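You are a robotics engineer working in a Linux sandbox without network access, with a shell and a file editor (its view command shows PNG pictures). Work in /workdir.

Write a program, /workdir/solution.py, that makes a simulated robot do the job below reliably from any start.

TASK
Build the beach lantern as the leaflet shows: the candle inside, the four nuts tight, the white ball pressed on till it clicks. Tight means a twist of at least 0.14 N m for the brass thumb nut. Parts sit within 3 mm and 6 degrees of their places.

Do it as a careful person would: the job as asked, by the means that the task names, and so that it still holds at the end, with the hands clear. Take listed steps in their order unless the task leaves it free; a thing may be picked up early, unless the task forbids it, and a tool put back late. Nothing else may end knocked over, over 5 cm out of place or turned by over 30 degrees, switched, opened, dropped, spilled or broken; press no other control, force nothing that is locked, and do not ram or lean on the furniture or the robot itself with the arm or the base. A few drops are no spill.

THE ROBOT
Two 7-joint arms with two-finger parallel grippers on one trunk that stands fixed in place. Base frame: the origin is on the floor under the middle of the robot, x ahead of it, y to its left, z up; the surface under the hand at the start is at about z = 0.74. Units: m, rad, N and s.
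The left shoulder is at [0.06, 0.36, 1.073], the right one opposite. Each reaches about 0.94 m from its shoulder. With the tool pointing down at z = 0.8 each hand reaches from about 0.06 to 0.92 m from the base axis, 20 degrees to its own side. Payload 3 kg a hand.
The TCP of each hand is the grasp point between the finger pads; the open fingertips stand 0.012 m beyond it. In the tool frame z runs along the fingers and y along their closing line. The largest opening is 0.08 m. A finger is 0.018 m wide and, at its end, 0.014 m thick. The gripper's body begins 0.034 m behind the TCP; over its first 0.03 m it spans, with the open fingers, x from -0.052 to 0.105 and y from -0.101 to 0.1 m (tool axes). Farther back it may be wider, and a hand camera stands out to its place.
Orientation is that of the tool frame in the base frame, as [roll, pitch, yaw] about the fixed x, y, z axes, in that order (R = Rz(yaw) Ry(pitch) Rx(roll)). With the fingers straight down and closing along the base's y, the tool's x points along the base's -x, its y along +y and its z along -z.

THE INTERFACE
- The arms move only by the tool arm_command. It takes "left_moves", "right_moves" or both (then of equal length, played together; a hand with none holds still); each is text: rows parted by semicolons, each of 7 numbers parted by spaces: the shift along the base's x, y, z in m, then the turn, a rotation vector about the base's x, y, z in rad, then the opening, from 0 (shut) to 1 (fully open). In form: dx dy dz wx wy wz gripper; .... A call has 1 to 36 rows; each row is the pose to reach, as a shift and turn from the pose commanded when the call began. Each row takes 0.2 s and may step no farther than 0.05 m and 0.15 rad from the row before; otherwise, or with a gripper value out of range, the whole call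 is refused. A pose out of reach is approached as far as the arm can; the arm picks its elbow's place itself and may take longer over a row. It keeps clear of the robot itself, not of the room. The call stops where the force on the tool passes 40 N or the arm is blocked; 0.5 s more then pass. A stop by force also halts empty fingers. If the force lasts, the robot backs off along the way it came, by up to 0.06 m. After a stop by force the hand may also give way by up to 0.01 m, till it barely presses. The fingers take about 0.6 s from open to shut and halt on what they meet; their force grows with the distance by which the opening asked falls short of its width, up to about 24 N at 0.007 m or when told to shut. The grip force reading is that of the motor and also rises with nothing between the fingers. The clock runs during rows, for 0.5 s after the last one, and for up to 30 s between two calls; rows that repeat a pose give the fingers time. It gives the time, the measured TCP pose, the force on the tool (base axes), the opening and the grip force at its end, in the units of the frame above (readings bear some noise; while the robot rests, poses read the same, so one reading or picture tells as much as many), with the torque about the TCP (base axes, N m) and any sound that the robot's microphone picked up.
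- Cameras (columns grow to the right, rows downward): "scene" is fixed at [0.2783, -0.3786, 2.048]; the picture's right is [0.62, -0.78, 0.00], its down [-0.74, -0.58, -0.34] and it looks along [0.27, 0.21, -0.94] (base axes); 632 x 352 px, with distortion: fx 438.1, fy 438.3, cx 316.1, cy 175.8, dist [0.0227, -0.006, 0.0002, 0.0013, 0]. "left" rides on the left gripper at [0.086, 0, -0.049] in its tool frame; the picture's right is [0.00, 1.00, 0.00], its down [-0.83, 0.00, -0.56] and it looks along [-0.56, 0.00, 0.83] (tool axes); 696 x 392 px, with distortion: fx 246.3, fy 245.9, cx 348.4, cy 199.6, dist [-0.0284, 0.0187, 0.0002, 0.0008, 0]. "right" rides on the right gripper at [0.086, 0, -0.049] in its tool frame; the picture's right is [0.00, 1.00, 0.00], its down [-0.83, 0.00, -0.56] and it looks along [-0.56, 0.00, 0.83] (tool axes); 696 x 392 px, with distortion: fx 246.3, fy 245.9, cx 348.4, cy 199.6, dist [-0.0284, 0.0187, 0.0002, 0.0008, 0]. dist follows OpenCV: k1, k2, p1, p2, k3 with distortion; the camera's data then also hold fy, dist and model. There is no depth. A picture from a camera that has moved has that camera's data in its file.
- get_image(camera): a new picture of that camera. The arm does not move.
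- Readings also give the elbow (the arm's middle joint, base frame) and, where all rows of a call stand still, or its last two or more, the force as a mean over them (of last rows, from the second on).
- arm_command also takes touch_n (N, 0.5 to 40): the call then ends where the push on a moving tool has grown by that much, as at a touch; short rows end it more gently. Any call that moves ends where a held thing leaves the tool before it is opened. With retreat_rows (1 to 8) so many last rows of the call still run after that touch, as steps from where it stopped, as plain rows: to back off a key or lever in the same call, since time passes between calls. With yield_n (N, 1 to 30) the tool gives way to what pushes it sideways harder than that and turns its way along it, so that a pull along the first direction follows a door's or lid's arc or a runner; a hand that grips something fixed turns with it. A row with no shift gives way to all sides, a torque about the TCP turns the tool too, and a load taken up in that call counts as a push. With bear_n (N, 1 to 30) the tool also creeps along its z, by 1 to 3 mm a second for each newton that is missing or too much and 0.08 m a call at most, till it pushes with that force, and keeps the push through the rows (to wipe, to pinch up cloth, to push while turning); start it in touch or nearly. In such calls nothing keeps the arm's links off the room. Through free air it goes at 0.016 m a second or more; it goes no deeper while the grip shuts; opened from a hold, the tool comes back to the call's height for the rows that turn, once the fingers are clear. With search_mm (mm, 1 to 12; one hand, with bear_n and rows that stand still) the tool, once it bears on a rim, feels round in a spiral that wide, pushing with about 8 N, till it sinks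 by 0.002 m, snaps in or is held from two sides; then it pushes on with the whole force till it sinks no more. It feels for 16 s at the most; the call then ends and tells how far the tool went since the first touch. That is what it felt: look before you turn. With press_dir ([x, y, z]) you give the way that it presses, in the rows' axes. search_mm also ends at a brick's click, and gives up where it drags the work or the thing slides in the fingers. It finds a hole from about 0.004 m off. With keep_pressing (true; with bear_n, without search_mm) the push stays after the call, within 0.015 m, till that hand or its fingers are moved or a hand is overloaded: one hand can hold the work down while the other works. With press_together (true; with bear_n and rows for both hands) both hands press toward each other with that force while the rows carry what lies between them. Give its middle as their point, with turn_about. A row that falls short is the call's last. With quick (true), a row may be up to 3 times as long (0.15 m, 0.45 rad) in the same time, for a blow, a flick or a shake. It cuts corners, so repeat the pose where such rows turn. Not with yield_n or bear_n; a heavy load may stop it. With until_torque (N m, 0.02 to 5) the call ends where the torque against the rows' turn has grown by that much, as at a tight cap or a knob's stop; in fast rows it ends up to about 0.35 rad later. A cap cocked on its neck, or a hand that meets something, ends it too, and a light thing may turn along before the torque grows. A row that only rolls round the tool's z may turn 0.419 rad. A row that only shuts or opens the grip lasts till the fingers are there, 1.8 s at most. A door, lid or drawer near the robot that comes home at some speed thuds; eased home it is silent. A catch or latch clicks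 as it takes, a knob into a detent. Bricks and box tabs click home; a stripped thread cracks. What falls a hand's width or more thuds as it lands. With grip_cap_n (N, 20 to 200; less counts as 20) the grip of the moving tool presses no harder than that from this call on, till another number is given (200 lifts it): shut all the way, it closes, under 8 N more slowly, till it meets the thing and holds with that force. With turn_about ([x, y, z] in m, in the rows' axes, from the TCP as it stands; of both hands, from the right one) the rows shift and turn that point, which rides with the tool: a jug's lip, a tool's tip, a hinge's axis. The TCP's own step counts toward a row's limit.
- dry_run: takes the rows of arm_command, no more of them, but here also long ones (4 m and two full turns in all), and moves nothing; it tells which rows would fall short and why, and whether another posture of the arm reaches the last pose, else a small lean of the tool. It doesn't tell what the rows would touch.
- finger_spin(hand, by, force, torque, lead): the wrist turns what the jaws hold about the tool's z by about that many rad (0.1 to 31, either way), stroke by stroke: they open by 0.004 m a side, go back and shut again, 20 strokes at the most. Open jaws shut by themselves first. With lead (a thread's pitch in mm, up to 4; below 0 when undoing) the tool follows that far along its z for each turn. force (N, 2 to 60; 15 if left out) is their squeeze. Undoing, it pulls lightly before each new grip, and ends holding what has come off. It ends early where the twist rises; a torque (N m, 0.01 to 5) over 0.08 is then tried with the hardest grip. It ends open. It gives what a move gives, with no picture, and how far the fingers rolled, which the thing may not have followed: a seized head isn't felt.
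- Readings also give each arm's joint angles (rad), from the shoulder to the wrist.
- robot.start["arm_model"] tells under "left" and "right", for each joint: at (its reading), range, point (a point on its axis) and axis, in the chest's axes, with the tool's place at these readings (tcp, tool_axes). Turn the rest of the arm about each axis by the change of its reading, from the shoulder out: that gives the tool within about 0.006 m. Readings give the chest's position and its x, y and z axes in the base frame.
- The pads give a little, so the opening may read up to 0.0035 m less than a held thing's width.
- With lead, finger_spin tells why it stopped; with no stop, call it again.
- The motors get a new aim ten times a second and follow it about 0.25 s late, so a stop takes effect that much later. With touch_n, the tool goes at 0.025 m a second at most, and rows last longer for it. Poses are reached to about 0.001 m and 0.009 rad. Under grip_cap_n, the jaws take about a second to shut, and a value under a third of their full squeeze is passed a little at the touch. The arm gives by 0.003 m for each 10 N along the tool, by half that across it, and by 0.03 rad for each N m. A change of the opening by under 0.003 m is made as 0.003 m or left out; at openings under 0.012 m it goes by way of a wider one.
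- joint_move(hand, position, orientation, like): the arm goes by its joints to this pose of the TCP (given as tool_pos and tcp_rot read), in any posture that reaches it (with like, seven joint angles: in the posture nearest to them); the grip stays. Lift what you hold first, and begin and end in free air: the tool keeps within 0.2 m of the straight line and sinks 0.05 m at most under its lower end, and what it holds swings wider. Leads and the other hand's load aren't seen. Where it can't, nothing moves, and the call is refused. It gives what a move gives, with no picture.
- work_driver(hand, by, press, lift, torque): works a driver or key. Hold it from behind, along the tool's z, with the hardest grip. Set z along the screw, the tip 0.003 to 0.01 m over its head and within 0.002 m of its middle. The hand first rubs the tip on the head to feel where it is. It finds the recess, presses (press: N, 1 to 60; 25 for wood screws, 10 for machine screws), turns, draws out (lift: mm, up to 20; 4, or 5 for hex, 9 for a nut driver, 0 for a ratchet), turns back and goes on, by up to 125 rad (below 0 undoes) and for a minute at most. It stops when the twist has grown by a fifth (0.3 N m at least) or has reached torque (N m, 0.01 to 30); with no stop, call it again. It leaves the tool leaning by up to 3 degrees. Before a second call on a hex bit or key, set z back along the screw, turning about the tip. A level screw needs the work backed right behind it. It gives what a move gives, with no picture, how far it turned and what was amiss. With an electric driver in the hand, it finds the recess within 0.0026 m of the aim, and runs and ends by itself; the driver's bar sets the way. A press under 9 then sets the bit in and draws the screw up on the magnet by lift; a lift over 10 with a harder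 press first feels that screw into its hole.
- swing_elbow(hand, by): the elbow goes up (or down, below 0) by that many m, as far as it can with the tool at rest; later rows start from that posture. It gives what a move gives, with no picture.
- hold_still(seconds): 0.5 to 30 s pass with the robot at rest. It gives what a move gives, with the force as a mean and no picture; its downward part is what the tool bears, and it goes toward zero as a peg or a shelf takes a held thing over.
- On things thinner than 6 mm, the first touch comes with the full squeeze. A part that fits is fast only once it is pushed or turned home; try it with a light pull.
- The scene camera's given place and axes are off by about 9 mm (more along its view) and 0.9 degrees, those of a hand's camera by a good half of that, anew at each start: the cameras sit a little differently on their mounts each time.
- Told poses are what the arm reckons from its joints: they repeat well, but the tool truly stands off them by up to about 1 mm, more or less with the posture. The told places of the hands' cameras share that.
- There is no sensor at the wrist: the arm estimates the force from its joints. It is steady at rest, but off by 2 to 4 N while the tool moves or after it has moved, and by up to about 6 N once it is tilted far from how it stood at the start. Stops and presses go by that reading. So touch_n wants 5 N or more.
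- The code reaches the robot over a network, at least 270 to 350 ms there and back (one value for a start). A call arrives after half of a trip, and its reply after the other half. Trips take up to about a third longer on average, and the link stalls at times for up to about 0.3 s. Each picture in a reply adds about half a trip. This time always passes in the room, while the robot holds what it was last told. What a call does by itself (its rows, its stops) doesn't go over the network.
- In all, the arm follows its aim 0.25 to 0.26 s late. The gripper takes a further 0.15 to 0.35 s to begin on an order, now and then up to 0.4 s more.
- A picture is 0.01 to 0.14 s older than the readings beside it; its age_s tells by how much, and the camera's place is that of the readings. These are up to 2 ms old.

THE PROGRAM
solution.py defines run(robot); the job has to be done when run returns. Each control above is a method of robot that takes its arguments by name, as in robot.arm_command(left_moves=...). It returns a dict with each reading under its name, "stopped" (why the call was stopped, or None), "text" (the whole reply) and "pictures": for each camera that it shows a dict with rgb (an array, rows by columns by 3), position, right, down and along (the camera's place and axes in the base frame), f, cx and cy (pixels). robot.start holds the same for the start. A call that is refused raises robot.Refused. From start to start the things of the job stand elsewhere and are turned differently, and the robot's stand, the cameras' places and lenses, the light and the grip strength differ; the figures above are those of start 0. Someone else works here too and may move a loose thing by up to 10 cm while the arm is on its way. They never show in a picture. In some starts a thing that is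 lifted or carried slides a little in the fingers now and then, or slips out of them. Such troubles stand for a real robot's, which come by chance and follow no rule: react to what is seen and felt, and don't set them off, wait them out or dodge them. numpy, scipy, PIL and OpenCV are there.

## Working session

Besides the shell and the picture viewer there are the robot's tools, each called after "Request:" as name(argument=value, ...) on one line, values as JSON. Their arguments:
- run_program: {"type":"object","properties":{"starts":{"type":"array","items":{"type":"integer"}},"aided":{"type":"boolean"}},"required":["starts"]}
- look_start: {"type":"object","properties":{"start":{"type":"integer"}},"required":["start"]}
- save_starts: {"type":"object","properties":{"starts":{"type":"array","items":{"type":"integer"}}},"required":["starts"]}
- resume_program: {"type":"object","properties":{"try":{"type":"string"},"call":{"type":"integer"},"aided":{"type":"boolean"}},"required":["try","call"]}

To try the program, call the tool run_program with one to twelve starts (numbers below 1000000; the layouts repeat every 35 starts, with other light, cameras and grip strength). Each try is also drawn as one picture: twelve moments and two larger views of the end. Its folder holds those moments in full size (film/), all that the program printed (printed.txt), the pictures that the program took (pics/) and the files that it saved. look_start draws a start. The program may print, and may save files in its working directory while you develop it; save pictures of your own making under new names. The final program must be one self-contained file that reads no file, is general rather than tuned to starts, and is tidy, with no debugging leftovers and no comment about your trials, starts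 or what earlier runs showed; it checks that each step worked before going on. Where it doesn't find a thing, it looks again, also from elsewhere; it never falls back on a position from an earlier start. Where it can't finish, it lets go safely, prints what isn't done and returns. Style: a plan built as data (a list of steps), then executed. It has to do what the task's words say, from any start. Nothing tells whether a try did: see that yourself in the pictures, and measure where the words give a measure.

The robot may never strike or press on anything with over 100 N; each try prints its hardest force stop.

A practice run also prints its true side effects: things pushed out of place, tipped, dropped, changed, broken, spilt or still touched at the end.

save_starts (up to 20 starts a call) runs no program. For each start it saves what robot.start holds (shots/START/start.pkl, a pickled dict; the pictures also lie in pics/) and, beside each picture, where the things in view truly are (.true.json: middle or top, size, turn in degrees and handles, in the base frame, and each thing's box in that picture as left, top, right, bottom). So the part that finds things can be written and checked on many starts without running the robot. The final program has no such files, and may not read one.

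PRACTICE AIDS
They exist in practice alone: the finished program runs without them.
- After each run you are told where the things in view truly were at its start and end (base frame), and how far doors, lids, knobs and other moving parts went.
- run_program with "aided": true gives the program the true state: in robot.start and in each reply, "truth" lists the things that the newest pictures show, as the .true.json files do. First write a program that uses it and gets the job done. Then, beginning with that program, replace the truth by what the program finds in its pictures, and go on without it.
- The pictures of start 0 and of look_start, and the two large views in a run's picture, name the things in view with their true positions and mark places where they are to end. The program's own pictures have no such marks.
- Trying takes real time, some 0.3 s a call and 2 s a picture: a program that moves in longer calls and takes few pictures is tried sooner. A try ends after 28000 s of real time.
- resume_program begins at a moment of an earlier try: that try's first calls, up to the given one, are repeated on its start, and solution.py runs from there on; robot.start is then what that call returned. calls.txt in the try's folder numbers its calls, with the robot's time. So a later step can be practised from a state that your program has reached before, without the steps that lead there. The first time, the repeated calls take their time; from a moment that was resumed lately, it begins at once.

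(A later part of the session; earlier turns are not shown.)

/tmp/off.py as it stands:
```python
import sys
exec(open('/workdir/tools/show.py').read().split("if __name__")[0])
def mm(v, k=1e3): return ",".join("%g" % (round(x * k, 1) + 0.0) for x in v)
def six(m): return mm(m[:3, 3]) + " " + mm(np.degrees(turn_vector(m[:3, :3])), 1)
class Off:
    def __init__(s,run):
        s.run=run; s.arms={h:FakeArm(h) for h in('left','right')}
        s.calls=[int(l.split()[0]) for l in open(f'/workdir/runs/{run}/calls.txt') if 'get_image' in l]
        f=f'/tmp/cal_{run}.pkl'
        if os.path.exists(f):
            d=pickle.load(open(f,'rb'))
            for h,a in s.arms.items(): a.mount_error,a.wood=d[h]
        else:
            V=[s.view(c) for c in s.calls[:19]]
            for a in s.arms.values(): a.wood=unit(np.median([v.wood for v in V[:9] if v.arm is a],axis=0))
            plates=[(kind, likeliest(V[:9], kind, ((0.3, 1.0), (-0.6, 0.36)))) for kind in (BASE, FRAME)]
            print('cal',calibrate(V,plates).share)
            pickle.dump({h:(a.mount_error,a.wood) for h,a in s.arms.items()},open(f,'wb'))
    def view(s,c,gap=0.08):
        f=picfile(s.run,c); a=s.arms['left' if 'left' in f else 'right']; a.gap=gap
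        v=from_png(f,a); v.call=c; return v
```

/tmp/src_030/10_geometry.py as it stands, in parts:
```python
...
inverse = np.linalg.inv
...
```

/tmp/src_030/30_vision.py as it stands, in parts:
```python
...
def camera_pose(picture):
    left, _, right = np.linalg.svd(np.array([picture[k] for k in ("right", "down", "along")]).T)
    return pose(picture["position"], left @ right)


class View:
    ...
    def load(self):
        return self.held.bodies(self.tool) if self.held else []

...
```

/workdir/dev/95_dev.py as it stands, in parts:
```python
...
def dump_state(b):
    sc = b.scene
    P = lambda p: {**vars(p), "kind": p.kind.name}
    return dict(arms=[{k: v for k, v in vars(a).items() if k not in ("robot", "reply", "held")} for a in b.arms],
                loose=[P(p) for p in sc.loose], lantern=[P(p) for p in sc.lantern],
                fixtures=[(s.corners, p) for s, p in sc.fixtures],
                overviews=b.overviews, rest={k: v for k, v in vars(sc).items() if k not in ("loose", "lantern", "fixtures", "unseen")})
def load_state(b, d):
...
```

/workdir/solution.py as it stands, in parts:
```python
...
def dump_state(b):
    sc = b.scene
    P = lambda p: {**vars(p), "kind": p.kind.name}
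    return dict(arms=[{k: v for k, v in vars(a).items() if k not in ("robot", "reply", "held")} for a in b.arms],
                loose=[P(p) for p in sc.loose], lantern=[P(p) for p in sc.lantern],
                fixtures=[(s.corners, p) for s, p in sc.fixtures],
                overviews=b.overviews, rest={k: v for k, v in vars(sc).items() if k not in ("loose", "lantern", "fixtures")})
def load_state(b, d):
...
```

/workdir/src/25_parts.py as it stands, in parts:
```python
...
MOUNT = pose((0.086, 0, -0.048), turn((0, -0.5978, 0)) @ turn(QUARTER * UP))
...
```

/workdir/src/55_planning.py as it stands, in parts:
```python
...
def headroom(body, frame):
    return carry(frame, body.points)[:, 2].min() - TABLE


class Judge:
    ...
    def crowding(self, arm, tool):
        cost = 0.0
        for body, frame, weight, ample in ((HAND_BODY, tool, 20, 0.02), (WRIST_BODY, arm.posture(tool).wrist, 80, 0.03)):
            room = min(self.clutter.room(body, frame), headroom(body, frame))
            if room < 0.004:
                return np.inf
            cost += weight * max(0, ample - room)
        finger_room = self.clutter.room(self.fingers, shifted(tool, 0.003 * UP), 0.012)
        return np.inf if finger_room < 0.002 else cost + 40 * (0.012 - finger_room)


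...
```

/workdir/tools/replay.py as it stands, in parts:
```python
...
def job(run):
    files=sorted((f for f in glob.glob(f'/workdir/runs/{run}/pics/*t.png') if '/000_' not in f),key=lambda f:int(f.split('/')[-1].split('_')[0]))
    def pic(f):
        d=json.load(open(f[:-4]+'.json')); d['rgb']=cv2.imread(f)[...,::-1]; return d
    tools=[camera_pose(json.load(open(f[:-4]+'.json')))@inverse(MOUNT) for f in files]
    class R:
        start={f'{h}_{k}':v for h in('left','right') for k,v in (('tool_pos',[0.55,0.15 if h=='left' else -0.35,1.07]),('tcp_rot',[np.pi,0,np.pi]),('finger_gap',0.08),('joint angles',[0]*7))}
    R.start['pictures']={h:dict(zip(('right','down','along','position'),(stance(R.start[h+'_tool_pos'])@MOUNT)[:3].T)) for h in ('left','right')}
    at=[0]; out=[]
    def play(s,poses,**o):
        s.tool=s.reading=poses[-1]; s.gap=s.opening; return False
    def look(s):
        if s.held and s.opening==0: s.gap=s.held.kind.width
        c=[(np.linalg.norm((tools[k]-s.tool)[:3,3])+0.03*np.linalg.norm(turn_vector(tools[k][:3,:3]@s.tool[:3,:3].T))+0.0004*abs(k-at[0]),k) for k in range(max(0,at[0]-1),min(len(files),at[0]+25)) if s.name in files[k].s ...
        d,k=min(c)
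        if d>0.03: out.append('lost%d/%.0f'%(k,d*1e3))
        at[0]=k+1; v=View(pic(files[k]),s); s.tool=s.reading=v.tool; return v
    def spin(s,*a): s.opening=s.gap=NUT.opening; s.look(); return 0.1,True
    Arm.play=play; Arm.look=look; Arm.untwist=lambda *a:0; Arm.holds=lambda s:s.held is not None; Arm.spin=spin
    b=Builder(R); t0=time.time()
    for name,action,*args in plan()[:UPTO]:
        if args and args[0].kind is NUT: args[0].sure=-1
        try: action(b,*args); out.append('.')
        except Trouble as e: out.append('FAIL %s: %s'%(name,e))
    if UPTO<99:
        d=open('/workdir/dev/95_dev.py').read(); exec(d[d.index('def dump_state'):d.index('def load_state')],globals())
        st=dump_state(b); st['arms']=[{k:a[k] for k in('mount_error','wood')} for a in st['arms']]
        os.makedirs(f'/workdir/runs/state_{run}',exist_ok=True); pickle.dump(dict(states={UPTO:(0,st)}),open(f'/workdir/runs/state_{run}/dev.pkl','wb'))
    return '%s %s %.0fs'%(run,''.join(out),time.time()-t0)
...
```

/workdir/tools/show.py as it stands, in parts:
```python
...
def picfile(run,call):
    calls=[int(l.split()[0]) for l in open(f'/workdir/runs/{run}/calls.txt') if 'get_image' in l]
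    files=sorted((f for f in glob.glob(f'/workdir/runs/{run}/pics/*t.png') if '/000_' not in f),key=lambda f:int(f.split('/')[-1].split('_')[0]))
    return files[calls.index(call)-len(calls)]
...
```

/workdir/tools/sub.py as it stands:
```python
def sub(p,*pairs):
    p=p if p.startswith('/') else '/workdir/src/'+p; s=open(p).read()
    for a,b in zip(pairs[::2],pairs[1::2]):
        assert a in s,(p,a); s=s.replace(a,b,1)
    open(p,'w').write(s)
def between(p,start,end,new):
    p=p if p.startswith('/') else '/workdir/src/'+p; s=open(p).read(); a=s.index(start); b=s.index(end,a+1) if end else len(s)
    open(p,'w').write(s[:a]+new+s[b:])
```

```bash
cd /workdir; python3 - <<'EOF'
exec(open('/workdir/tools/sub.py').read())
sub('/workdir/dev/95_dev.py','if k not in ("loose", "lantern", "fixtures")','if k not in ("loose", "lantern", "fixtures", "unseen")')
EOF
cut -c1-220 runs/032_start216/log.txt | head -60; awk '{printf "%s:%s%s ", $1, int($2), substr($4,1,1)}' runs/032_start216/calls.txt | tail -c 900; ls runs/032_start216/pics | grep png | tr '\n' ' '
```

```text
[292 670] R  {} 549.5,-339.5,1050.1 F -1.9,1.5,0.2 gap 0.0794  {'stops so far': '1, the hardest at 40 N'}
[317 724] FOUND rame:753,-153 hood:882,-403 nut:647,-378 nut:633,-183 nut:694,-79
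[317 724] STEP 12 lay the top frame on
[319 734] f1 top frame 752.7,-152.7,751.8 y7.4 d1.0 sh 0.78 136
[321 738] f2 top frame 752.4,-152.8,751.8 y7.4 d0.3 sh 0.80 268
[322 740] R   758.8,-200.3,758.5 F -1.8,-0.2,0 gap 0.0455 TOUCH 
[322 740] RAISED Trouble('the hand met something on its way to the top frame')
[348 796] FOUND rame:753,-154 hood:882,-403 nut:647,-377 nut:693,-80 nut:632,-183
[348 796] STEP 12 lay the top frame on
[350 811] f4 top frame 753.1,-153,751.7 y7.3 d0.7 sh 0.87 151
[352 815] f5 top frame 752.6,-152.9,751.9 y7.4 d0.5 sh 0.82 234
[357 826] f6 held top frame d -0.2,0.9,-0.2 -0.5,0.4,0.4 gap 0.0336
[357 826] f7 LANTERN 520.5,-18.6 y114.9
[357 826] f8 guide 520.3,-19 y114.9 d -0.2,-0.4 sh 0.85 40
[359 828] f9 held top frame d 0,0,0 0,-0.1,0 gap 0.0336
[359 828] f10 LANTERN 520.6,-18.4 y115.2
[359 828] f11 guide 520.5,-18.8 y115.0 d -0.1,-0.4 sh 0.85 40
[361 832] seated 501.5,21.9,873.9 left to go 0,0.7 rot 0,0,0 
[363 838] R  {'touch_n': 10} 501,22.4,872.5 F -0.8,-0.9,0.3 gap 0.0336 TOUCH 
[364 838] PROUD top frame -1.2
[369 844] f12 FILLED top frame True 0.78 [0.78 0.79] 193 d 0.4,0.2,-0.3
273:618a 274:619g 275:622a 276:629a 277:630g 278:631a 279:633a 280:633g 281:636a 282:636g 283:643a 284:648a 285:648g 286:652a 287:652g 288:655a 289:657a 290:660a 291:662a 292:662g 293:663g 294:665h 295:670a 296:671j 297:674a 298:679a 299:679g 300:683a 301:683g 302:686a 303:687g 304:690a 305:693j 306:696a 307:696g 308:700a 309:700g 310:703a 311:707a 312:707g 313:711a 314:711g 315:714a 316:716j 317:719a 318:720g 319:723a 320:724g 321:733a 322:734g 323:737a 324:738g 325:740a 326:743a 327:747a 328:748j 329:751a 330:755a 331:755g 332:759a 333:759g 334:762a 335:763g 336:766a 337:768a 338:769g 339:772a 340:773g 341:776a 342:779a 343:779g 344:783a 345:784g 346:787a 347:789j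 348:791a 349:792g 350:796a 351:796g 352:811a 353:811g 354:815a 355:815g 356:817a 357:819a 358:822a 359:825a 360:826g 361:827a 362:828g 363:832a 364:832g 365:835a 366:837a 367:838g 368:839a 369:841a 370:841g 371:843a 372:844g 335_left.png 336_right.png 342_left.png 345_left.png 347_left.png 351_left.png 353_left.png 356_right.png 358_right.png 363_right.png 365_right.png 367_right.png 369_right.png 376_left.png 379_left.png 381_left.png 384_left.png 386_left.png 389_right.png 391_right.png 395_right.png 397_right.png 400_right.png 402_right.png 407_right.png 409_right.png 411_right.png 414_right.png 417_right.png 419_right.png 
```

```bash
cd /workdir; python3 - <<'EOF'
exec(open('/workdir/tools/sub.py').read())
sub('55_planning.py','''        cost = 0.0
        for body, frame''','''        cost = 1000 * max(0, 0.0005 - headroom(self.fingers, tool))
        for body, frame''')
EOF
python3 tools/plan.py > /tmp/plan.txt; grep -c . /tmp/plan.txt; grep -E "FAIL|right|UNEASY" /tmp/plan.txt; python3 tools/replay.py 029_start205 031_start213; python3 tools/build.py final; cp solution.py /tmp/final_033.py; rm -rf /tmp/src_033; cp -r src /tmp/src_033; wc -l solution.py
```

```text
35
5 site 0.49,0.05|nut r26.9/10|right 89>90|nut r8.8/9|right 90>32|hood r3.5/30 15s
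12 site 0.44,-0.08|nut r2.2/23|right 31>0|move nut 0.90,-0.30|nut r3.6/17|move ball 0.85,-0.37 15s
18 site 0.51,0.01|move nut 0.78,0.03|nut l4.0/4|move nut 0.86,-0.01|nut r6.9/13|nut r2.5/30|right 30>0|hood r3.4/17 20s
23 move nut 0.52,0.01|site 0.47,-0.03|nut r8.6/5|right 35>23 11s
31 move nut 0.47,0.03|site 0.48,0.04|move ndle 0.90,-0.37|ndle r3.6/5|nut l9.2/6|right 89>40 19s
029_start205 .......................FAIL press the ball till it clicks: no click was heard. 126s
031_start213 ................lost152/40lost153/40lost154/40lost162/36.lost166/34lost167/32.....lost203/33lost204/32lost205/32lost206/32lost207/32lost216/41.FAIL press the ball till it clicks: no click was heard. 136s
2021 solution.py
```

```bash
cd /workdir; cmp solution.py /tmp/final_033.py && echo "final build in place"; ls runs | tail -3
```

```text
final build in place
031_start219
032_start216
state_031_start216
```

Request:
run_program(starts=[215,241,220,221,222,223,224,225,226,227,228,229])

```text
start 215: the program ran to its end; ended at 2872 s after 1034 calls; force stops 0; side effects: none; picture: runs/033_start215/film.png
truly, at the start (base frame, m): lantern base middle [0.679, -0.023, 0.809], turned 88.0 degrees; grooved post middle [0.62, 0.122, 0.802], turned -75.0 degrees; sea-glass pane middle [0.781, 0.091, 0.795], turned -6.0 degrees; grooved post middle [0.608, 0.17, 0.802], turned -75.0 degrees; sea-glass pane middle [0.786, 0.141, 0.795], turned -6.0 degrees; grooved post middle [0.595, 0.219, 0.802], turned -75.0 degrees; sea-glass pane middle [0.791, 0.191, 0.795], turned -6.0 degrees; grooved post middle [0.582, 0.267, 0.802], turned -75.0 degrees; sea-glass pane middle [0.796, 0.24, 0.795], turned -6.0 degrees; brass candle cup middle [0.597, -0.238,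 0.749], turned -68.0 degrees; cream votive candle middle [0.494, -0.28, 0.769], turned 96.0 degrees; top frame middle [0.774, -0.291, 0.745], turned -96.0 degrees; copper hood middle [0.919, -0.378, 0.768], turned -84.0 degrees; brass thumb nut middle [0.767, -0.144, 0.746], turned -76.0 degrees; brass thumb nut middle [0.613, -0.124, 0.746], turned -15.0 degrees; brass thumb nut middle [0.86, -0.035, 0.749], turned 80.0 degrees
truly, at the end (base frame, m): lantern base middle [0.476, 0.064, 0.809], turned 105.0 degrees; grooved post middle [0.444, 0.006, 0.808], turned 16.0 degrees; sea-glass pane middle [0.464, 0.109, 0.809], turned 15.0 degrees; grooved post middle [0.419, 0.096, 0.808], turned -74.0 degrees; grooved post middle [0.509, 0.121, 0.808], turned -164.0 degrees; sea-glass pane middle [0.489, 0.019, 0.809], turned 15.0 degrees; grooved post middle [0.534, 0.03, 0.808], turned 107.0 degrees; sea-glass pane middle [0.432, 0.051, 0.809], turned -75.0 degrees; top frame middle [0.476, 0.063, 0.865], turned -75.0 degrees; copper hood middle [0.476, 0.063, 0.891], turned 97.0 degrees; brass thumb nut middle [0.443, 0.006, 0.876], turned -55.0 degrees; brass thumb nut middle [0.419, 0.097, 0.876], turned 9.0 degrees; brass thumb nut middle [0.509, 0.121, 0.876], turned -120.0 degrees; brass thumb nut middle [0.534, 0.03, 0.876], turned -136.0 degrees; white ball middle [0.476, 0.063, 0.919], turned -53.0 degrees; peg strip middle [0.601, 0.194, 0.755], turned -75.0 degrees
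Could not screw nut 4 on: the hand met something on its way to the nut.
Could not screw nut 4 on: the nut is upside down.
Could not screw nut 4 on: the nut is not where it was.
Could not screw nut 4 on: the nut slides past its thread, so it is upside down.
Could not screw nut 4 on: the nut won't go in.
The lantern is built.

start 241: the program ran to its end; ended at 2514 s after 852 calls; force stops 0; side effects: none; picture: runs/033_start241/film.png
truly, at the start (base frame, m): lantern base middle [0.657, -0.085, 0.809], turned -78.0 degrees; grooved post middle [0.618, 0.115, 0.802], turned -86.0 degrees; sea-glass pane middle [0.717, 0.128, 0.795], turned 2.0 degrees; grooved post middle [0.615, 0.165, 0.802], turned -86.0 degrees; sea-glass pane middle [0.715, 0.178, 0.795], turned 2.0 degrees; grooved post middle [0.611, 0.215, 0.802], turned -86.0 degrees; sea-glass pane middle [0.714, 0.228, 0.795], turned 2.0 degrees; grooved post middle [0.608, 0.265, 0.802], turned -86.0 degrees; sea-glass pane middle [0.712, 0.278, 0.795], turned 2.0 degrees; brass candle cup middle [0.517, -0.105, 0.749], turned -63.0 degrees; cream votive candle middle [0.903, -0.372, 0.769], turned -37.0 degrees; top frame middle [0.738, -0.238, 0.745], turned -90.0 degrees; copper hood middle [0.63, -0.367, 0.768], turned -7.0 degrees; brass thumb nut middle [0.467, 0.034, 0.746], turned 97.0 degrees; brass thumb nut middle [0.741, 0.061, 0.749], turned -106.0 degrees; brass thumb nut middle [0.579, -0.285, 0.746], turned 9.0 degrees
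truly, at the end (base frame, m): lantern base middle [0.471, 0.037, 0.809], turned -81.0 degrees; grooved post middle [0.525, -0.002, 0.808], turned 98.0 degrees; sea-glass pane middle [0.463, 0.084, 0.809], turned 8.0 degrees; grooved post middle [0.417, 0.077, 0.808], turned -81.0 degrees; sea-glass pane middle [0.478, -0.009, 0.809], turned 9.0 degrees; grooved post middle [0.432, -0.016, 0.808], turned 9.0 degrees; sea-glass pane middle [0.425, 0.031, 0.809], turned -81.0 degrees; cream votive candle middle [0.471, 0.035, 0.788], turned 30.0 degrees; top frame middle [0.471, 0.038, 0.865], turned -82.0 degrees; copper hood middle [0.472, 0.038, 0.891], turned 32.0 degrees; brass thumb nut middle [0.432, -0.016, 0.876], turned 67.0 degrees; brass thumb nut middle [0.525, -0.002, 0.876], turned -71.0 degrees; brass thumb nut middle [0.51, 0.091, 0.876], turned 3.0 degrees; peg strip middle [0.613, 0.189, 0.755], turned -86.0 degrees
Could not bring the base within reach: the right hand was stopped on its way.
Could not screw nut 4 on: the nut is upside down.
Could not screw nut 4 on: the lantern is not to be seen.
The lantern is built.

start 220: the program ran to its end; ended at 1804 s after 569 calls; force stops 0; side effects: none; picture: runs/033_start220/film.png
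truly, at the start (base frame, m): lantern base middle [0.503, -0.051, 0.809], turned -147.0 degrees; grooved post middle [0.598, 0.1, 0.802], turned -67.0 degrees; sea-glass pane middle [0.716, 0.105, 0.795], turned -2.0 degrees; grooved post middle [0.578, 0.146, 0.802], turned -67.0 degrees; sea-glass pane middle [0.718, 0.155, 0.795], turned -2.0 degrees; grooved post middle [0.559, 0.192, 0.802], turned -67.0 degrees; sea-glass pane middle [0.72, 0.205, 0.795], turned -2.0 degrees; grooved post middle [0.539, 0.238, 0.802], turned -67.0 degrees; sea-glass pane middle [0.722, 0.255, 0.795], turned -2.0 degrees; brass candle cup middle [0.52, -0.332, 0.749], turned -167.0 degrees; cream votive candle middle [0.638, -0.259, 0.769], turned 89.0 degrees; top frame middle [0.738, -0.238, 0.745], turned -90.0 degrees; copper hood middle [0.741, -0.397, 0.768], turned -77.0 degrees; brass thumb nut middle [0.81, 0.169, 0.746], turned -145.0 degrees; brass thumb nut middle [0.682, -0.048, 0.746], turned -32.0 degrees; brass thumb nut middle [0.879, -0.298, 0.746], turned -160.0 degrees
truly, at the end (base frame, m): lantern base middle [0.497, -0.047, 0.809], turned -157.0 degrees; grooved post middle [0.435, -0.023, 0.808], turned -66.0 degrees; grooved post middle [0.473, -0.11, 0.808], turned 23.0 degrees; sea-glass pane middle [0.516, -0.091, 0.809], turned -156.0 degrees; grooved post middle [0.558, -0.072, 0.808], turned 116.0 degrees; sea-glass pane middle [0.454, -0.066, 0.809], turned -66.0 degrees; grooved post middle [0.521, 0.015, 0.808], turned -157.0 degrees; top frame middle [0.497, -0.048, 0.865], turned -66.0 degrees; copper hood middle [0.498, -0.047, 0.891], turned -38.0 degrees; brass thumb nut middle [0.435, -0.023, 0.876], turned 163.0 degrees; brass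 thumb nut middle [0.472, -0.109, 0.876], turned -62.0 degrees; brass thumb nut middle [0.559, -0.072, 0.876], turned -41.0 degrees; brass thumb nut middle [0.521, 0.015, 0.876], turned 82.0 degrees; white ball middle [0.498, -0.047, 0.919], turned 167.0 degrees; peg strip middle [0.569, 0.169, 0.755], turned -67.0 degrees
The lantern is built.

start 221: the program ran to its end; ended at 1867 s after 637 calls; force stops 0; side effects: none; picture: runs/033_start221/film.png
truly, at the start (base frame, m): lantern base middle [0.653, -0.05, 0.809], turned -88.0 degrees; grooved post middle [0.57, 0.096, 0.802], turned -85.0 degrees; sea-glass pane middle [0.707, 0.146, 0.795], turned -1.0 degrees; grooved post middle [0.566, 0.146, 0.802], turned -85.0 degrees; sea-glass pane middle [0.708, 0.196, 0.795], turned -1.0 degrees; grooved post middle [0.561, 0.196, 0.802], turned -85.0 degrees; sea-glass pane middle [0.709, 0.246, 0.795], turned -1.0 degrees; grooved post middle [0.557, 0.246, 0.802], turned -85.0 degrees; sea-glass pane middle [0.71, 0.296, 0.795], turned -1.0 degrees; brass candle cup middle [0.441, -0.244, 0.749], turned 19.0 degrees; cream votive candle middle [0.529, -0.103, 0.769], turned 65.0 degrees; top frame middle [0.704, -0.245, 0.745], turned -95.0 degrees; copper hood middle [0.731, -0.459, 0.768], turned -41.0 degrees; brass thumb nut middle [0.658, 0.053, 0.746], turned -25.0 degrees; brass thumb nut middle [0.527, 0.032, 0.746], turned 64.0 degrees; brass thumb nut middle [0.603, -0.265, 0.746], turned -106.0 degrees
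truly, at the end (base frame, m): lantern base middle [0.446, -0.081, 0.809], turned -123.0 degrees; grooved post middle [0.381, -0.096, 0.808], turned -33.0 degrees; sea-glass pane middle [0.421, -0.121, 0.809], turned -33.0 degrees; grooved post middle [0.46, -0.146, 0.808], turned 57.0 degrees; top frame middle [0.447, -0.081, 0.865], turned -33.0 degrees; copper hood middle [0.448, -0.08, 0.891], turned 46.0 degrees; brass thumb nut middle [0.511, -0.067, 0.876], turned -45.0 degrees; brass thumb nut middle [0.381, -0.095, 0.876], turned 53.0 degrees; brass thumb nut middle [0.432, -0.016, 0.876], turned -83.0 degrees; brass thumb nut middle [0.46, -0.146, 0.876], turned 59.0 degrees; white ball middle [0.448, -0.08, 0.919], turned -110.0 degrees; peg strip middle [0.564, 0.171, 0.755], turned -85.0 degrees
The lantern is built.

start 222: the program ran to its end; ended at 2053 s after 673 calls; force stops 0; side effects: none; picture: runs/033_start222/film.png
truly, at the start (base frame, m): lantern base middle [0.708, -0.042, 0.809], turned -102.0 degrees; grooved post middle [0.645, 0.102, 0.802], turned -93.0 degrees; sea-glass pane middle [0.789, 0.102, 0.795], turned 8.0 degrees; grooved post middle [0.647, 0.152, 0.802], turned -93.0 degrees; sea-glass pane middle [0.782, 0.151, 0.795], turned 8.0 degrees; grooved post middle [0.649, 0.202, 0.802], turned -93.0 degrees; sea-glass pane middle [0.775, 0.201, 0.795], turned 8.0 degrees; grooved post middle [0.652, 0.252, 0.802], turned -93.0 degrees; sea-glass pane middle [0.768, 0.25, 0.795], turned 8.0 degrees; brass candle cup middle [0.64, -0.335, 0.749], turned 84.0 degrees; cream votive candle middle [0.558, -0.032, 0.769], turned 118.0 degrees; top frame middle [0.766, -0.235, 0.745], turned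 -96.0 degrees; copper hood middle [0.708, -0.457, 0.768], turned -135.0 degrees; brass thumb nut middle [0.903, -0.303, 0.746], turned 107.0 degrees; brass thumb nut middle [0.731, -0.157, 0.75], turned -126.0 degrees; brass thumb nut middle [0.551, 0.118, 0.746], turned -125.0 degrees
truly, at the end (base frame, m): lantern base middle [0.436, -0.077, 0.809], turned -63.0 degrees; grooved post middle [0.373, -0.055, 0.808], turned -63.0 degrees; sea-glass pane middle [0.415, -0.035, 0.809], turned 26.0 degrees; grooved post middle [0.415, -0.14, 0.808], turned 27.0 degrees; grooved post middle [0.458, -0.013, 0.808], turned -151.0 degrees; sea-glass pane middle [0.457, -0.119, 0.809], turned -153.0 degrees; grooved post middle [0.499, -0.097, 0.808], turned 118.0 degrees; sea-glass pane middle [0.394, -0.098, 0.809], turned -64.0 degrees; top frame middle [0.437, -0.077, 0.865], turned -63.0 degrees; copper hood middle [0.437, -0.076, 0.891], turned -49.0 degrees; brass thumb nut middle [0.415, -0.14, 0.876], turned 118.0 degrees; brass thumb nut middle [0.457, -0.014, 0.876], turned -107.0 degrees; brass thumb nut middle [0.373, -0.056, 0.876], turned -167.0 degrees; brass thumb nut middle [0.499, -0.098, 0.876], turned 16.0 degrees; white ball middle [0.437, -0.076, 0.919], turned 152.0 degrees
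Could not set the cup into the base: the right hand was stopped on its way.
Could not slide pane 4 into its grooves: the left hand was stopped on its way.
The lantern is built.

start 223: the program ran to its end; ended at 1756 s after 574 calls; force stops 0; side effects: none; picture: runs/033_start223/film.png
truly, at the start (base frame, m): lantern base middle [0.706, -0.038, 0.809], turned -100.0 degrees; grooved post middle [0.539, 0.067, 0.802], turned -100.0 degrees; sea-glass pane middle [0.795, 0.111, 0.795], turned 12.0 degrees; grooved post middle [0.548, 0.116, 0.802], turned -100.0 degrees; sea-glass pane middle [0.784, 0.16, 0.795], turned 12.0 degrees; grooved post middle [0.557, 0.166, 0.802], turned -100.0 degrees; sea-glass pane middle [0.774, 0.208, 0.795], turned 12.0 degrees; grooved post middle [0.566, 0.215, 0.802], turned -100.0 degrees; sea-glass pane middle [0.763, 0.257, 0.795], turned 12.0 degrees; brass candle cup middle [0.617, -0.366, 0.749], turned 174.0 degrees; cream votive candle middle [0.55, -0.289, 0.769], turned 156.0 degrees; top frame middle [0.788, -0.237, 0.745], turned -90.0 degrees; copper hood middle [0.911, -0.421, 0.768], turned -15.0 degrees; brass thumb nut middle [0.898, -0.343, 0.746], turned -50.0 degrees; brass thumb nut middle [0.558, 0.0, 0.746], turned 54.0 degrees; brass thumb nut middle [0.675, -0.293, 0.746], turned -40.0 degrees
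truly, at the end (base frame, m): lantern base middle [0.432, -0.079, 0.809], turned -141.0 degrees; grooved post middle [0.366, -0.072, 0.808], turned -51.0 degrees; grooved post middle [0.425, -0.145, 0.808], turned 40.0 degrees; sea-glass pane middle [0.463, -0.115, 0.809], turned -141.0 degrees; grooved post middle [0.498, -0.086, 0.808], turned 132.0 degrees; sea-glass pane middle [0.396, -0.109, 0.809], turned -50.0 degrees; grooved post middle [0.439, -0.013, 0.808], turned -142.0 degrees; top frame middle [0.433, -0.078, 0.865], turned -51.0 degrees; copper hood middle [0.433, -0.079, 0.891], turned -157.0 degrees; brass thumb nut middle [0.498, -0.086, 0.876], turned 34.0 degrees; brass thumb nut middle [0.366, -0.072, 0.876], turned 23.0 degrees; brass thumb nut middle [0.439, -0.013, 0.876], turned -21.0 degrees; brass thumb nut middle [0.425, -0.145, 0.876], turned -17.0 degrees; white ball middle [0.433, -0.079, 0.919], turned 87.0 degrees; peg strip middle [0.553, 0.141, 0.755], turned -100.0 degrees
The lantern is built.

start 224: the program ran to its end; ended at 1844 s after 588 calls; force stops 0; side effects: none; picture: runs/033_start224/film.png
truly, at the start (base frame, m): lantern base middle [0.662, -0.029, 0.809], turned -87.0 degrees; grooved post middle [0.492, 0.053, 0.802], turned -79.0 degrees; sea-glass pane middle [0.75, 0.131, 0.795], turned -3.0 degrees; grooved post middle [0.483, 0.102, 0.802], turned -79.0 degrees; sea-glass pane middle [0.752, 0.181, 0.795], turned -3.0 degrees; grooved post middle [0.473, 0.151, 0.802], turned -79.0 degrees; sea-glass pane middle [0.755, 0.231, 0.795], turned -3.0 degrees; grooved post middle [0.464, 0.2, 0.802], turned -79.0 degrees; sea-glass pane middle [0.758, 0.281, 0.795], turned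 -3.0 degrees; brass candle cup middle [0.476, -0.256, 0.749], turned 127.0 degrees; cream votive candle middle [0.616, -0.141, 0.769], turned -105.0 degrees; top frame middle [0.738, -0.238, 0.745], turned -90.0 degrees; copper hood middle [0.754, -0.378, 0.768], turned 132.0 degrees; brass thumb nut middle [0.714, -0.134, 0.746], turned 117.0 degrees; brass thumb nut middle [0.568, -0.308, 0.746], turned 155.0 degrees; brass thumb nut middle [0.553, -0.158, 0.746], turned -36.0 degrees
truly, at the end (base frame, m): lantern base middle [0.438, -0.089, 0.809], turned -105.0 degrees; grooved post middle [0.38, -0.123, 0.808], turned -14.0 degrees; sea-glass pane middle [0.449, -0.044, 0.809], turned -15.0 degrees; grooved post middle [0.471, -0.147, 0.808], turned 77.0 degrees; sea-glass pane middle [0.426, -0.135, 0.809], turned -15.0 degrees; grooved post middle [0.496, -0.056, 0.808], turned 165.0 degrees; grooved post middle [0.405, -0.031, 0.808], turned -105.0 degrees; sea-glass pane middle [0.393, -0.076, 0.809], turned -105.0 degrees; top frame middle [0.438, -0.089, 0.865], turned -105.0 degrees; copper hood middle [0.438, -0.088, 0.891], turned 164.0 degrees; brass thumb nut middle [0.495, -0.056, 0.876], turned 122.0 degrees; brass thumb nut middle [0.381, -0.123, 0.876], turned 166.0 degrees; brass thumb nut middle [0.472, -0.147, 0.876], turned -109.0 degrees; brass thumb nut middle [0.404, -0.032, 0.876], turned -167.0 degrees; white ball middle [0.438, -0.088, 0.919], turned -21.0 degrees; peg strip middle [0.478, 0.126, 0.755], turned -79.0 degrees
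Could not set the cup into the base: the hand met something on its way to the cup.
The lantern is built.

start 225: the program ran to its end; ended at 1858 s after 589 calls; force stops 0; side effects: none; picture: runs/033_start225/film.png
truly, at the start (base frame, m): lantern base middle [0.564, -0.163, 0.809], turned 135.0 degrees; grooved post middle [0.558, 0.028, 0.802], turned -94.0 degrees; sea-glass pane middle [0.747, 0.042, 0.795], turned 3.0 degrees; grooved post middle [0.561, 0.078, 0.802], turned -94.0 degrees; sea-glass pane middle [0.745, 0.092, 0.795], turned 3.0 degrees; grooved post middle [0.565, 0.128, 0.802], turned -94.0 degrees; sea-glass pane middle [0.743, 0.142, 0.795], turned 3.0 degrees; grooved post middle [0.568, 0.178, 0.802], turned -94.0 degrees; sea-glass pane middle [0.741, 0.192, 0.795], turned 3.0 degrees; brass candle cup middle [0.83, -0.404, 0.749], turned -99.0 degrees; cream votive candle middle [0.482, -0.306, 0.769], turned 14.0 degrees; top frame middle [0.738, -0.288, 0.745], turned -90.0 degrees; copper hood middle [0.79, -0.507, 0.768], turned -22.0 degrees; brass thumb nut middle [0.711, -0.15, 0.746], turned 22.0 degrees; brass thumb nut middle [0.67, 0.259, 0.746], turned -143.0 degrees; brass thumb nut middle [0.705, -0.207, 0.746], turned -8.0 degrees
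truly, at the end (base frame, m): lantern base middle [0.433, -0.086, 0.809], turned 130.0 degrees; grooved post middle [0.367, -0.081, 0.808], turned -50.0 degrees; grooved post middle [0.428, -0.153, 0.808], turned 39.0 degrees; sea-glass pane middle [0.465, -0.122, 0.809], turned -139.0 degrees; grooved post middle [0.5, -0.092, 0.808], turned 131.0 degrees; sea-glass pane middle [0.398, -0.118, 0.809], turned -50.0 degrees; top frame middle [0.433, -0.086, 0.865], turned -49.0 degrees; copper hood middle [0.434, -0.085, 0.891], turned 64.0 degrees; brass thumb nut middle [0.367, -0.081, 0.876], turned 37.0 degrees; brass thumb nut middle [0.428, -0.152, 0.876], turned 152.0 degrees; brass thumb nut middle [0.438, -0.02, 0.876], turned 10.0 degrees; brass thumb nut middle [0.5, -0.091, 0.876], turned 168.0 degrees; white ball middle [0.434, -0.085, 0.919], turned -110.0 degrees
The lantern is built.

start 226: the program ran to its end; ended at 2177 s after 730 calls; force stops 0; side effects: none; picture: runs/033_start226/film.png
truly, at the start (base frame, m): lantern base middle [0.708, -0.023, 0.809], turned -89.0 degrees; grooved post middle [0.701, 0.09, 0.802], turned -96.0 degrees; sea-glass pane middle [0.82, 0.13, 0.795], turned -14.0 degrees; grooved post middle [0.707, 0.14, 0.802], turned -96.0 degrees; sea-glass pane middle [0.832, 0.179, 0.795], turned -14.0 degrees; grooved post middle [0.712, 0.189, 0.802], turned -96.0 degrees; sea-glass pane middle [0.844, 0.227, 0.795], turned -14.0 degrees; grooved post middle [0.718, 0.239, 0.802], turned -96.0 degrees; sea-glass pane middle [0.856, 0.276, 0.795], turned -14.0 degrees; brass candle cup middle [0.66, -0.331, 0.749], turned -32.0 degrees; cream votive candle middle [0.628, -0.209, 0.769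], turned 65.0 degrees; top frame middle [0.838, -0.237, 0.745], turned -90.0 degrees; copper hood middle [0.879, -0.358, 0.768], turned -86.0 degrees; brass thumb nut middle [0.747, -0.154, 0.746], turned 19.0 degrees; brass thumb nut middle [0.577, 0.099, 0.746], turned 79.0 degrees; brass thumb nut middle [0.819, -0.045, 0.746], turned -163.0 degrees
truly, at the end (base frame, m): lantern base middle [0.515, -0.025, 0.809], turned -123.0 degrees; grooved post middle [0.451, -0.039, 0.808], turned -33.0 degrees; grooved post middle [0.529, -0.09, 0.808], turned 58.0 degrees; sea-glass pane middle [0.49, -0.065, 0.809], turned -33.0 degrees; top frame middle [0.515, -0.024, 0.865], turned -33.0 degrees; copper hood middle [0.516, -0.023, 0.891], turned -44.0 degrees; brass thumb nut middle [0.58, -0.01, 0.876], turned 24.0 degrees; brass thumb nut middle [0.45, -0.039, 0.876], turned 54.0 degrees; brass thumb nut middle [0.53, -0.089, 0.876], turned -119.0 degrees; brass thumb nut middle [0.501, 0.04, 0.876], turned -28.0 degrees; white ball middle [0.516, -0.023, 0.919], turned -42.0 degrees
Could not stand the candle in the cup: the candle is not where it was.
Could not slide post 2 over its rod: the left hand was stopped on its way.
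Could not lay the top frame on: the right hand was stopped on its way.
Could not screw nut 2 on: the lantern is not to be seen.
The lantern is built.

start 227: the program ran to its end; ended at 2617 s after 889 calls; force stops 0; side effects: none; picture: runs/033_start227/film.png
truly, at the start (base frame, m): lantern base middle [0.611, -0.112, 0.809], turned -96.0 degrees; grooved post middle [0.613, 0.038, 0.802], turned -90.0 degrees; sea-glass pane middle [0.728, 0.066, 0.795], turned 6.0 degrees; grooved post middle [0.613, 0.088, 0.802], turned -90.0 degrees; sea-glass pane middle [0.722, 0.115, 0.795], turned 6.0 degrees; grooved post middle [0.613, 0.138, 0.802], turned -90.0 degrees; sea-glass pane middle [0.717, 0.165, 0.795], turned 6.0 degrees; grooved post middle [0.613, 0.188, 0.802], turned -90.0 degrees; sea-glass pane middle [0.712, 0.215, 0.795], turned 6.0 degrees; brass candle cup middle [0.467, -0.101, 0.749], turned -41.0 degrees; cream votive candle middle [0.512, -0.333, 0.769], turned 165.0 degrees; top frame middle [0.746, -0.282, 0.745], turned -87.0 degrees; copper hood middle [0.72, -0.509, 0.768], turned -63.0 degrees; brass thumb nut middle [0.812, -0.159, 0.746], turned 140.0 degrees; brass thumb nut middle [0.72, -0.139, 0.746], turned -55.0 degrees; brass thumb nut middle [0.588, -0.235, 0.746], turned 141.0 degrees
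truly, at the end (base frame, m): lantern base middle [0.461, 0.048, 0.809], turned -95.0 degrees; grooved post middle [0.41, 0.006, 0.808], turned -6.0 degrees; grooved post middle [0.512, 0.091, 0.808], turned 178.0 degrees; sea-glass pane middle [0.458, 0.002, 0.809], turned -5.0 degrees; grooved post middle [0.418, 0.099, 0.808], turned -95.0 degrees; sea-glass pane middle [0.415, 0.053, 0.809], turned -95.0 degrees; grooved post middle [0.504, -0.003, 0.808], turned 85.0 degrees; sea-glass pane middle [0.465, 0.095, 0.809], turned -5.0 degrees; top frame middle [0.462, 0.049, 0.865], turned -5.0 degrees; copper hood middle [0.462, 0.05, 0.891], turned 39.0 degrees; brass thumb nut middle [0.41, 0.006, 0.876], turned 166.0 degrees; brass thumb nut middle [0.503, -0.003, 0.876], turned -41.0 degrees; brass thumb nut middle [0.418, 0.099, 0.876], turned 162.0 degrees; brass thumb nut middle [0.512, 0.091, 0.876], turned 98.0 degrees; white ball middle [0.462, -0.025, 0.75], turned -144.0 degrees
Could not slide pane 1 into its grooves: the left hand was stopped on its way.
Could not slide pane 1 into its grooves: the hand met something on its way to the pane.
Could not slide pane 4 into its grooves: the hand met something on its way to the pane.
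Could not set the ball on the hood's pin: the right hand was stopped on its way.
Could not set the ball on the hood's pin: the ball can't be reached.
Could not set the ball on the hood's pin: the ball can't be reached.
Could not set the ball on the hood's pin: the ball can't be reached.
Could not set the ball on the hood's pin: the ball can't be reached.
Could not set the ball on the hood's pin: the ball can't be reached.
Could not set the ball on the hood's pin: the ball can't be reached.
Could not set the ball on the hood's pin: the ball can't be reached.
Could not set the ball on the hood's pin: the ball can't be reached.
Could not set the ball on the hood's pin: the ball can't be reached.
Could not set the ball on the hood's pin: the ball can't be reached.
Could not set the ball on the hood's pin: the ball can't be reached.
Not done: set the ball on the hood's pin; press the ball till it clicks.

start 228: the program ran to its end; ended at 1986 s after 645 calls; force stops 0; side effects: none; picture: runs/033_start228/film.png
truly, at the start (base frame, m): lantern base middle [0.703, -0.086, 0.809], turned 81.0 degrees; grooved post middle [0.654, 0.116, 0.802], turned -96.0 degrees; sea-glass pane middle [0.812, 0.093, 0.795], turned 7.0 degrees; grooved post middle [0.659, 0.166, 0.802], turned -96.0 degrees; sea-glass pane middle [0.806, 0.143, 0.795], turned 7.0 degrees; grooved post middle [0.664, 0.216, 0.802], turned -96.0 degrees; sea-glass pane middle [0.8, 0.192, 0.795], turned 7.0 degrees; grooved post middle [0.67, 0.265, 0.802], turned -96.0 degrees; sea-glass pane middle [0.794, 0.242, 0.795], turned 7.0 degrees; brass candle cup middle [0.517, -0.237, 0.749], turned -174.0 degrees; cream votive candle middle [0.66, -0.331, 0.769], turned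 86.0 degrees; top frame middle [0.777, -0.237, 0.745], turned -90.0 degrees; copper hood middle [0.91, -0.376, 0.768], turned 71.0 degrees; brass thumb nut middle [0.637, 0.054, 0.746], turned -85.0 degrees; brass thumb nut middle [0.775, 0.029, 0.746], turned 116.0 degrees; brass thumb nut middle [0.727, -0.31, 0.75], turned 168.0 degrees
truly, at the end (base frame, m): lantern base middle [0.509, 0.015, 0.809], turned 106.0 degrees; grooved post middle [0.451, 0.048, 0.808], turned -76.0 degrees; sea-glass pane middle [0.497, 0.061, 0.809], turned 16.0 degrees; grooved post middle [0.476, -0.042, 0.808], turned 15.0 degrees; sea-glass pane middle [0.553, 0.028, 0.809], turned -75.0 degrees; grooved post middle [0.542, 0.073, 0.808], turned -165.0 degrees; sea-glass pane middle [0.522, -0.03, 0.809], turned 15.0 degrees; grooved post middle [0.567, -0.018, 0.808], turned 109.0 degrees; sea-glass pane middle [0.464, 0.003, 0.809], turned -75.0 degrees; top frame middle [0.509, 0.015, 0.865], turned -75.0 degrees; copper hood middle [0.51, 0.016, 0.891], turned 145.0 degrees; brass thumb nut middle [0.451, 0.048, 0.876], turned -105.0 degrees; brass thumb nut middle [0.567, -0.018, 0.876], turned 76.0 degrees; brass thumb nut middle [0.476, -0.043, 0.876], turned -168.0 degrees; brass thumb nut middle [0.542, 0.073, 0.876], turned -69.0 degrees; white ball middle [0.51, 0.016, 0.919], turned -58.0 degrees
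Could not tighten nut 4: the lantern is not to be seen.
Could not set the hood into the frame: the hood is not where it was.
The lantern is built.

start 229: the program ran to its end; ended at 3511 s after 1508 calls; force stops 0; side effects: none; picture: runs/033_start229/film.png
truly, at the start (base frame, m): lantern base middle [0.69, -0.046, 0.809], turned -97.0 degrees; grooved post middle [0.554, 0.028, 0.802], turned -91.0 degrees; sea-glass pane middle [0.799, 0.094, 0.795], turned 2.0 degrees; grooved post middle [0.555, 0.078, 0.802], turned -91.0 degrees; sea-glass pane middle [0.797, 0.144, 0.795], turned 2.0 degrees; grooved post middle [0.556, 0.128, 0.802], turned -91.0 degrees; sea-glass pane middle [0.795, 0.194, 0.795], turned 2.0 degrees; grooved post middle [0.557, 0.178, 0.802], turned -91.0 degrees; sea-glass pane middle [0.793, 0.244, 0.795], turned 2.0 degrees; brass candle cup middle [0.548, -0.12, 0.749], turned 98.0 degrees; cream votive candle middle [0.549, -0.326, 0.769], turned -71.0 degrees; top frame middle [0.788, -0.238, 0.745], turned -90.0 degrees; copper hood middle [0.79, -0.412, 0.768], turned -124.0 degrees; brass thumb nut middle [0.697, 0.195, 0.746], turned -11.0 degrees; brass thumb nut middle [0.786, -0.227, 0.746], turned 162.0 degrees; brass thumb nut middle [0.525, -0.034, 0.746], turned 162.0 degrees
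truly, at the end (base frame, m): lantern base middle [0.435, -0.014, 0.809], turned -59.0 degrees; grooved post middle [0.419, -0.079, 0.808], turned 30.0 degrees; grooved post middle [0.5, -0.031, 0.808], turned 122.0 degrees; sea-glass pane middle [0.461, -0.055, 0.809], turned -149.0 degrees; grooved post middle [0.372, 0.002, 0.808], turned -59.0 degrees; sea-glass pane middle [0.396, -0.039, 0.809], turned -59.0 degrees; grooved post middle [0.452, 0.05, 0.808], turned -149.0 degrees; sea-glass pane middle [0.412, 0.026, 0.809], turned -149.0 degrees; top frame middle [0.436, -0.015, 0.865], turned -59.0 degrees; copper hood middle [0.436, -0.014, 0.891], turned -78.0 degrees; brass thumb nut middle [0.452, 0.05, 0.876], turned -54.0 degrees; brass thumb nut middle [0.5, -0.031, 0.876], turned 177.0 degrees; brass thumb nut middle [0.371, 0.002, 0.876], turned 133.0 degrees; brass thumb nut middle [0.419, -0.079, 0.876], turned 162.0 degrees; white ball middle [0.701, -0.248, 0.75], turned -174.0 degrees; peg strip middle [0.556, 0.103, 0.755], turned -91.0 degrees
Could not set the ball on the hood's pin: the right hand was stopped on its way.
Could not set the ball on the hood's pin: the ball won't go in.
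Could not set the ball on the hood's pin: the ball won't go in.
Could not set the ball on the hood's pin: the ball won't go in.
Could not set the ball on the hood's pin: the ball won't go in.
Could not set the ball on the hood's pin: the ball won't go in.
Could not set the ball on the hood's pin: the ball won't go in.
Could not set the ball on the hood's pin: the ball won't go in.
Could not set the ball on the hood's pin: no ball is to be seen.
Could not set the ball on the hood's pin: the ball won't go in.
Could not set the ball on the hood's pin: the ball won't go in.
Could not set the ball on the hood's pin: the ball won't go in.
Not done: set the ball on the hood's pin; press the ball till it clicks.
```

```bash
cd /workdir; python3 - <<'EOF'
import json
exec(open('/tmp/off.py').read())
for run,lo,hi in (('033_start227',615,700),('033_start229',545,680)):
    print('\n',run)
    for l in open(f'runs/{run}/calls.txt'):
        c=int(l.split()[0])
        if lo<c<hi and 'get_image' in l:
            f=picfile(run,c); t=camera_pose(json.load(open(f[:-4]+'.json')))@inverse(MOUNT)
            if t[2,3]<1.03: print(c,'L' if 'left' in f else 'R',mm(t[:3,3]),'%.0f/%.0f'%(np.degrees(np.arctan2(-t[0,1],t[1,1])),np.degrees(np.arccos(-t[2,2]))),end=' | ')
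            else: print(c,end=' ')
EOF
```

```text
 033_start227
617 R 460.8,49.2,917.5 25/0 | 620 R 461.1,49,905.7 25/0 | 623 R 461,48.9,917.3 25/0 | 624 R 461,48.9,917.2 25/0 | 627 R 735.4,-402.2,813.8 45/0 | 629 R 736.5,-404.7,773.8 45/0 | 637 639 641 645 647 650 652 656 658 661 663 665 668 670 673 675 679 681 684 686 688 692 694 697 699 
 033_start229
549 R 790,-413.1,840.5 -30/0 | 551 R 788.8,-411.4,800.6 -30/0 | 556 R 436.5,-14.9,953 16/0 | 558 R 435,-14.1,939.1 16/0 | 560 R 435.8,-14.1,917.8 16/0 | 563 R 435.9,-13.6,904.8 16/0 | 566 R 435.6,-13.3,916.7 16/0 | 567 R 435.6,-13.3,916.7 16/0 | 570 R 611.4,-267.3,812.9 60/0 | 572 R 609.9,-267.9,774.2 60/0 | 580 582 584 588 590 593 595 599 601 603 R 699.8,-245.4,813.2 75/0 | 605 R 698.3,-245.7,773.9 75/0 | 610 R 434.7,-15.2,962.6 105/0 | 612 R 435.3,-14.5,961.2 105/0 | 614 R 435.5,-14.3,938.9 105/0 | 616 R 435.1,-14.4,932.3 105/0 | 619 R 435.1,-14.5,962.7 106/0 | 621 R 435.2,-14.2,960.8 106/0 | 623 R 436,-14.8,939.1 106/0 | 625 R 435.7,-14.7,932.1 106/0 | 628 R 435.2,-14.6,962.9 106/0 | 630 R 436.1,-15.7,961 106/0 | 632 R 436.2,-15.7,939.7 106/0 | 634 R 435.7,-16.2,932 106/0 | 637 R 435.1,-15.3,963.1 106/0 | 639 R 435,-13.2,960.8 106/0 | 641 R 435.8,-15,939.7 106/0 | 643 R 435.4,-14.5,932.1 106/0 | 646 R 435,-15.2,962.9 106/0 | 648 R 435.2,-15.1,960.9 106/0 | 650 R 434,-16.1,939 106/0 | 652 R 434.9,-15.1,931.9 106/0 | 655 R 435.7,-15.1,963.4 106/0 | 657 R 435.7,-15.2,961 106/0 | 659 R 436.7,-15.2,938.5 106/0 | 661 R 436.3,-14.4,932 106/0 | 670 672 674 678 
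```

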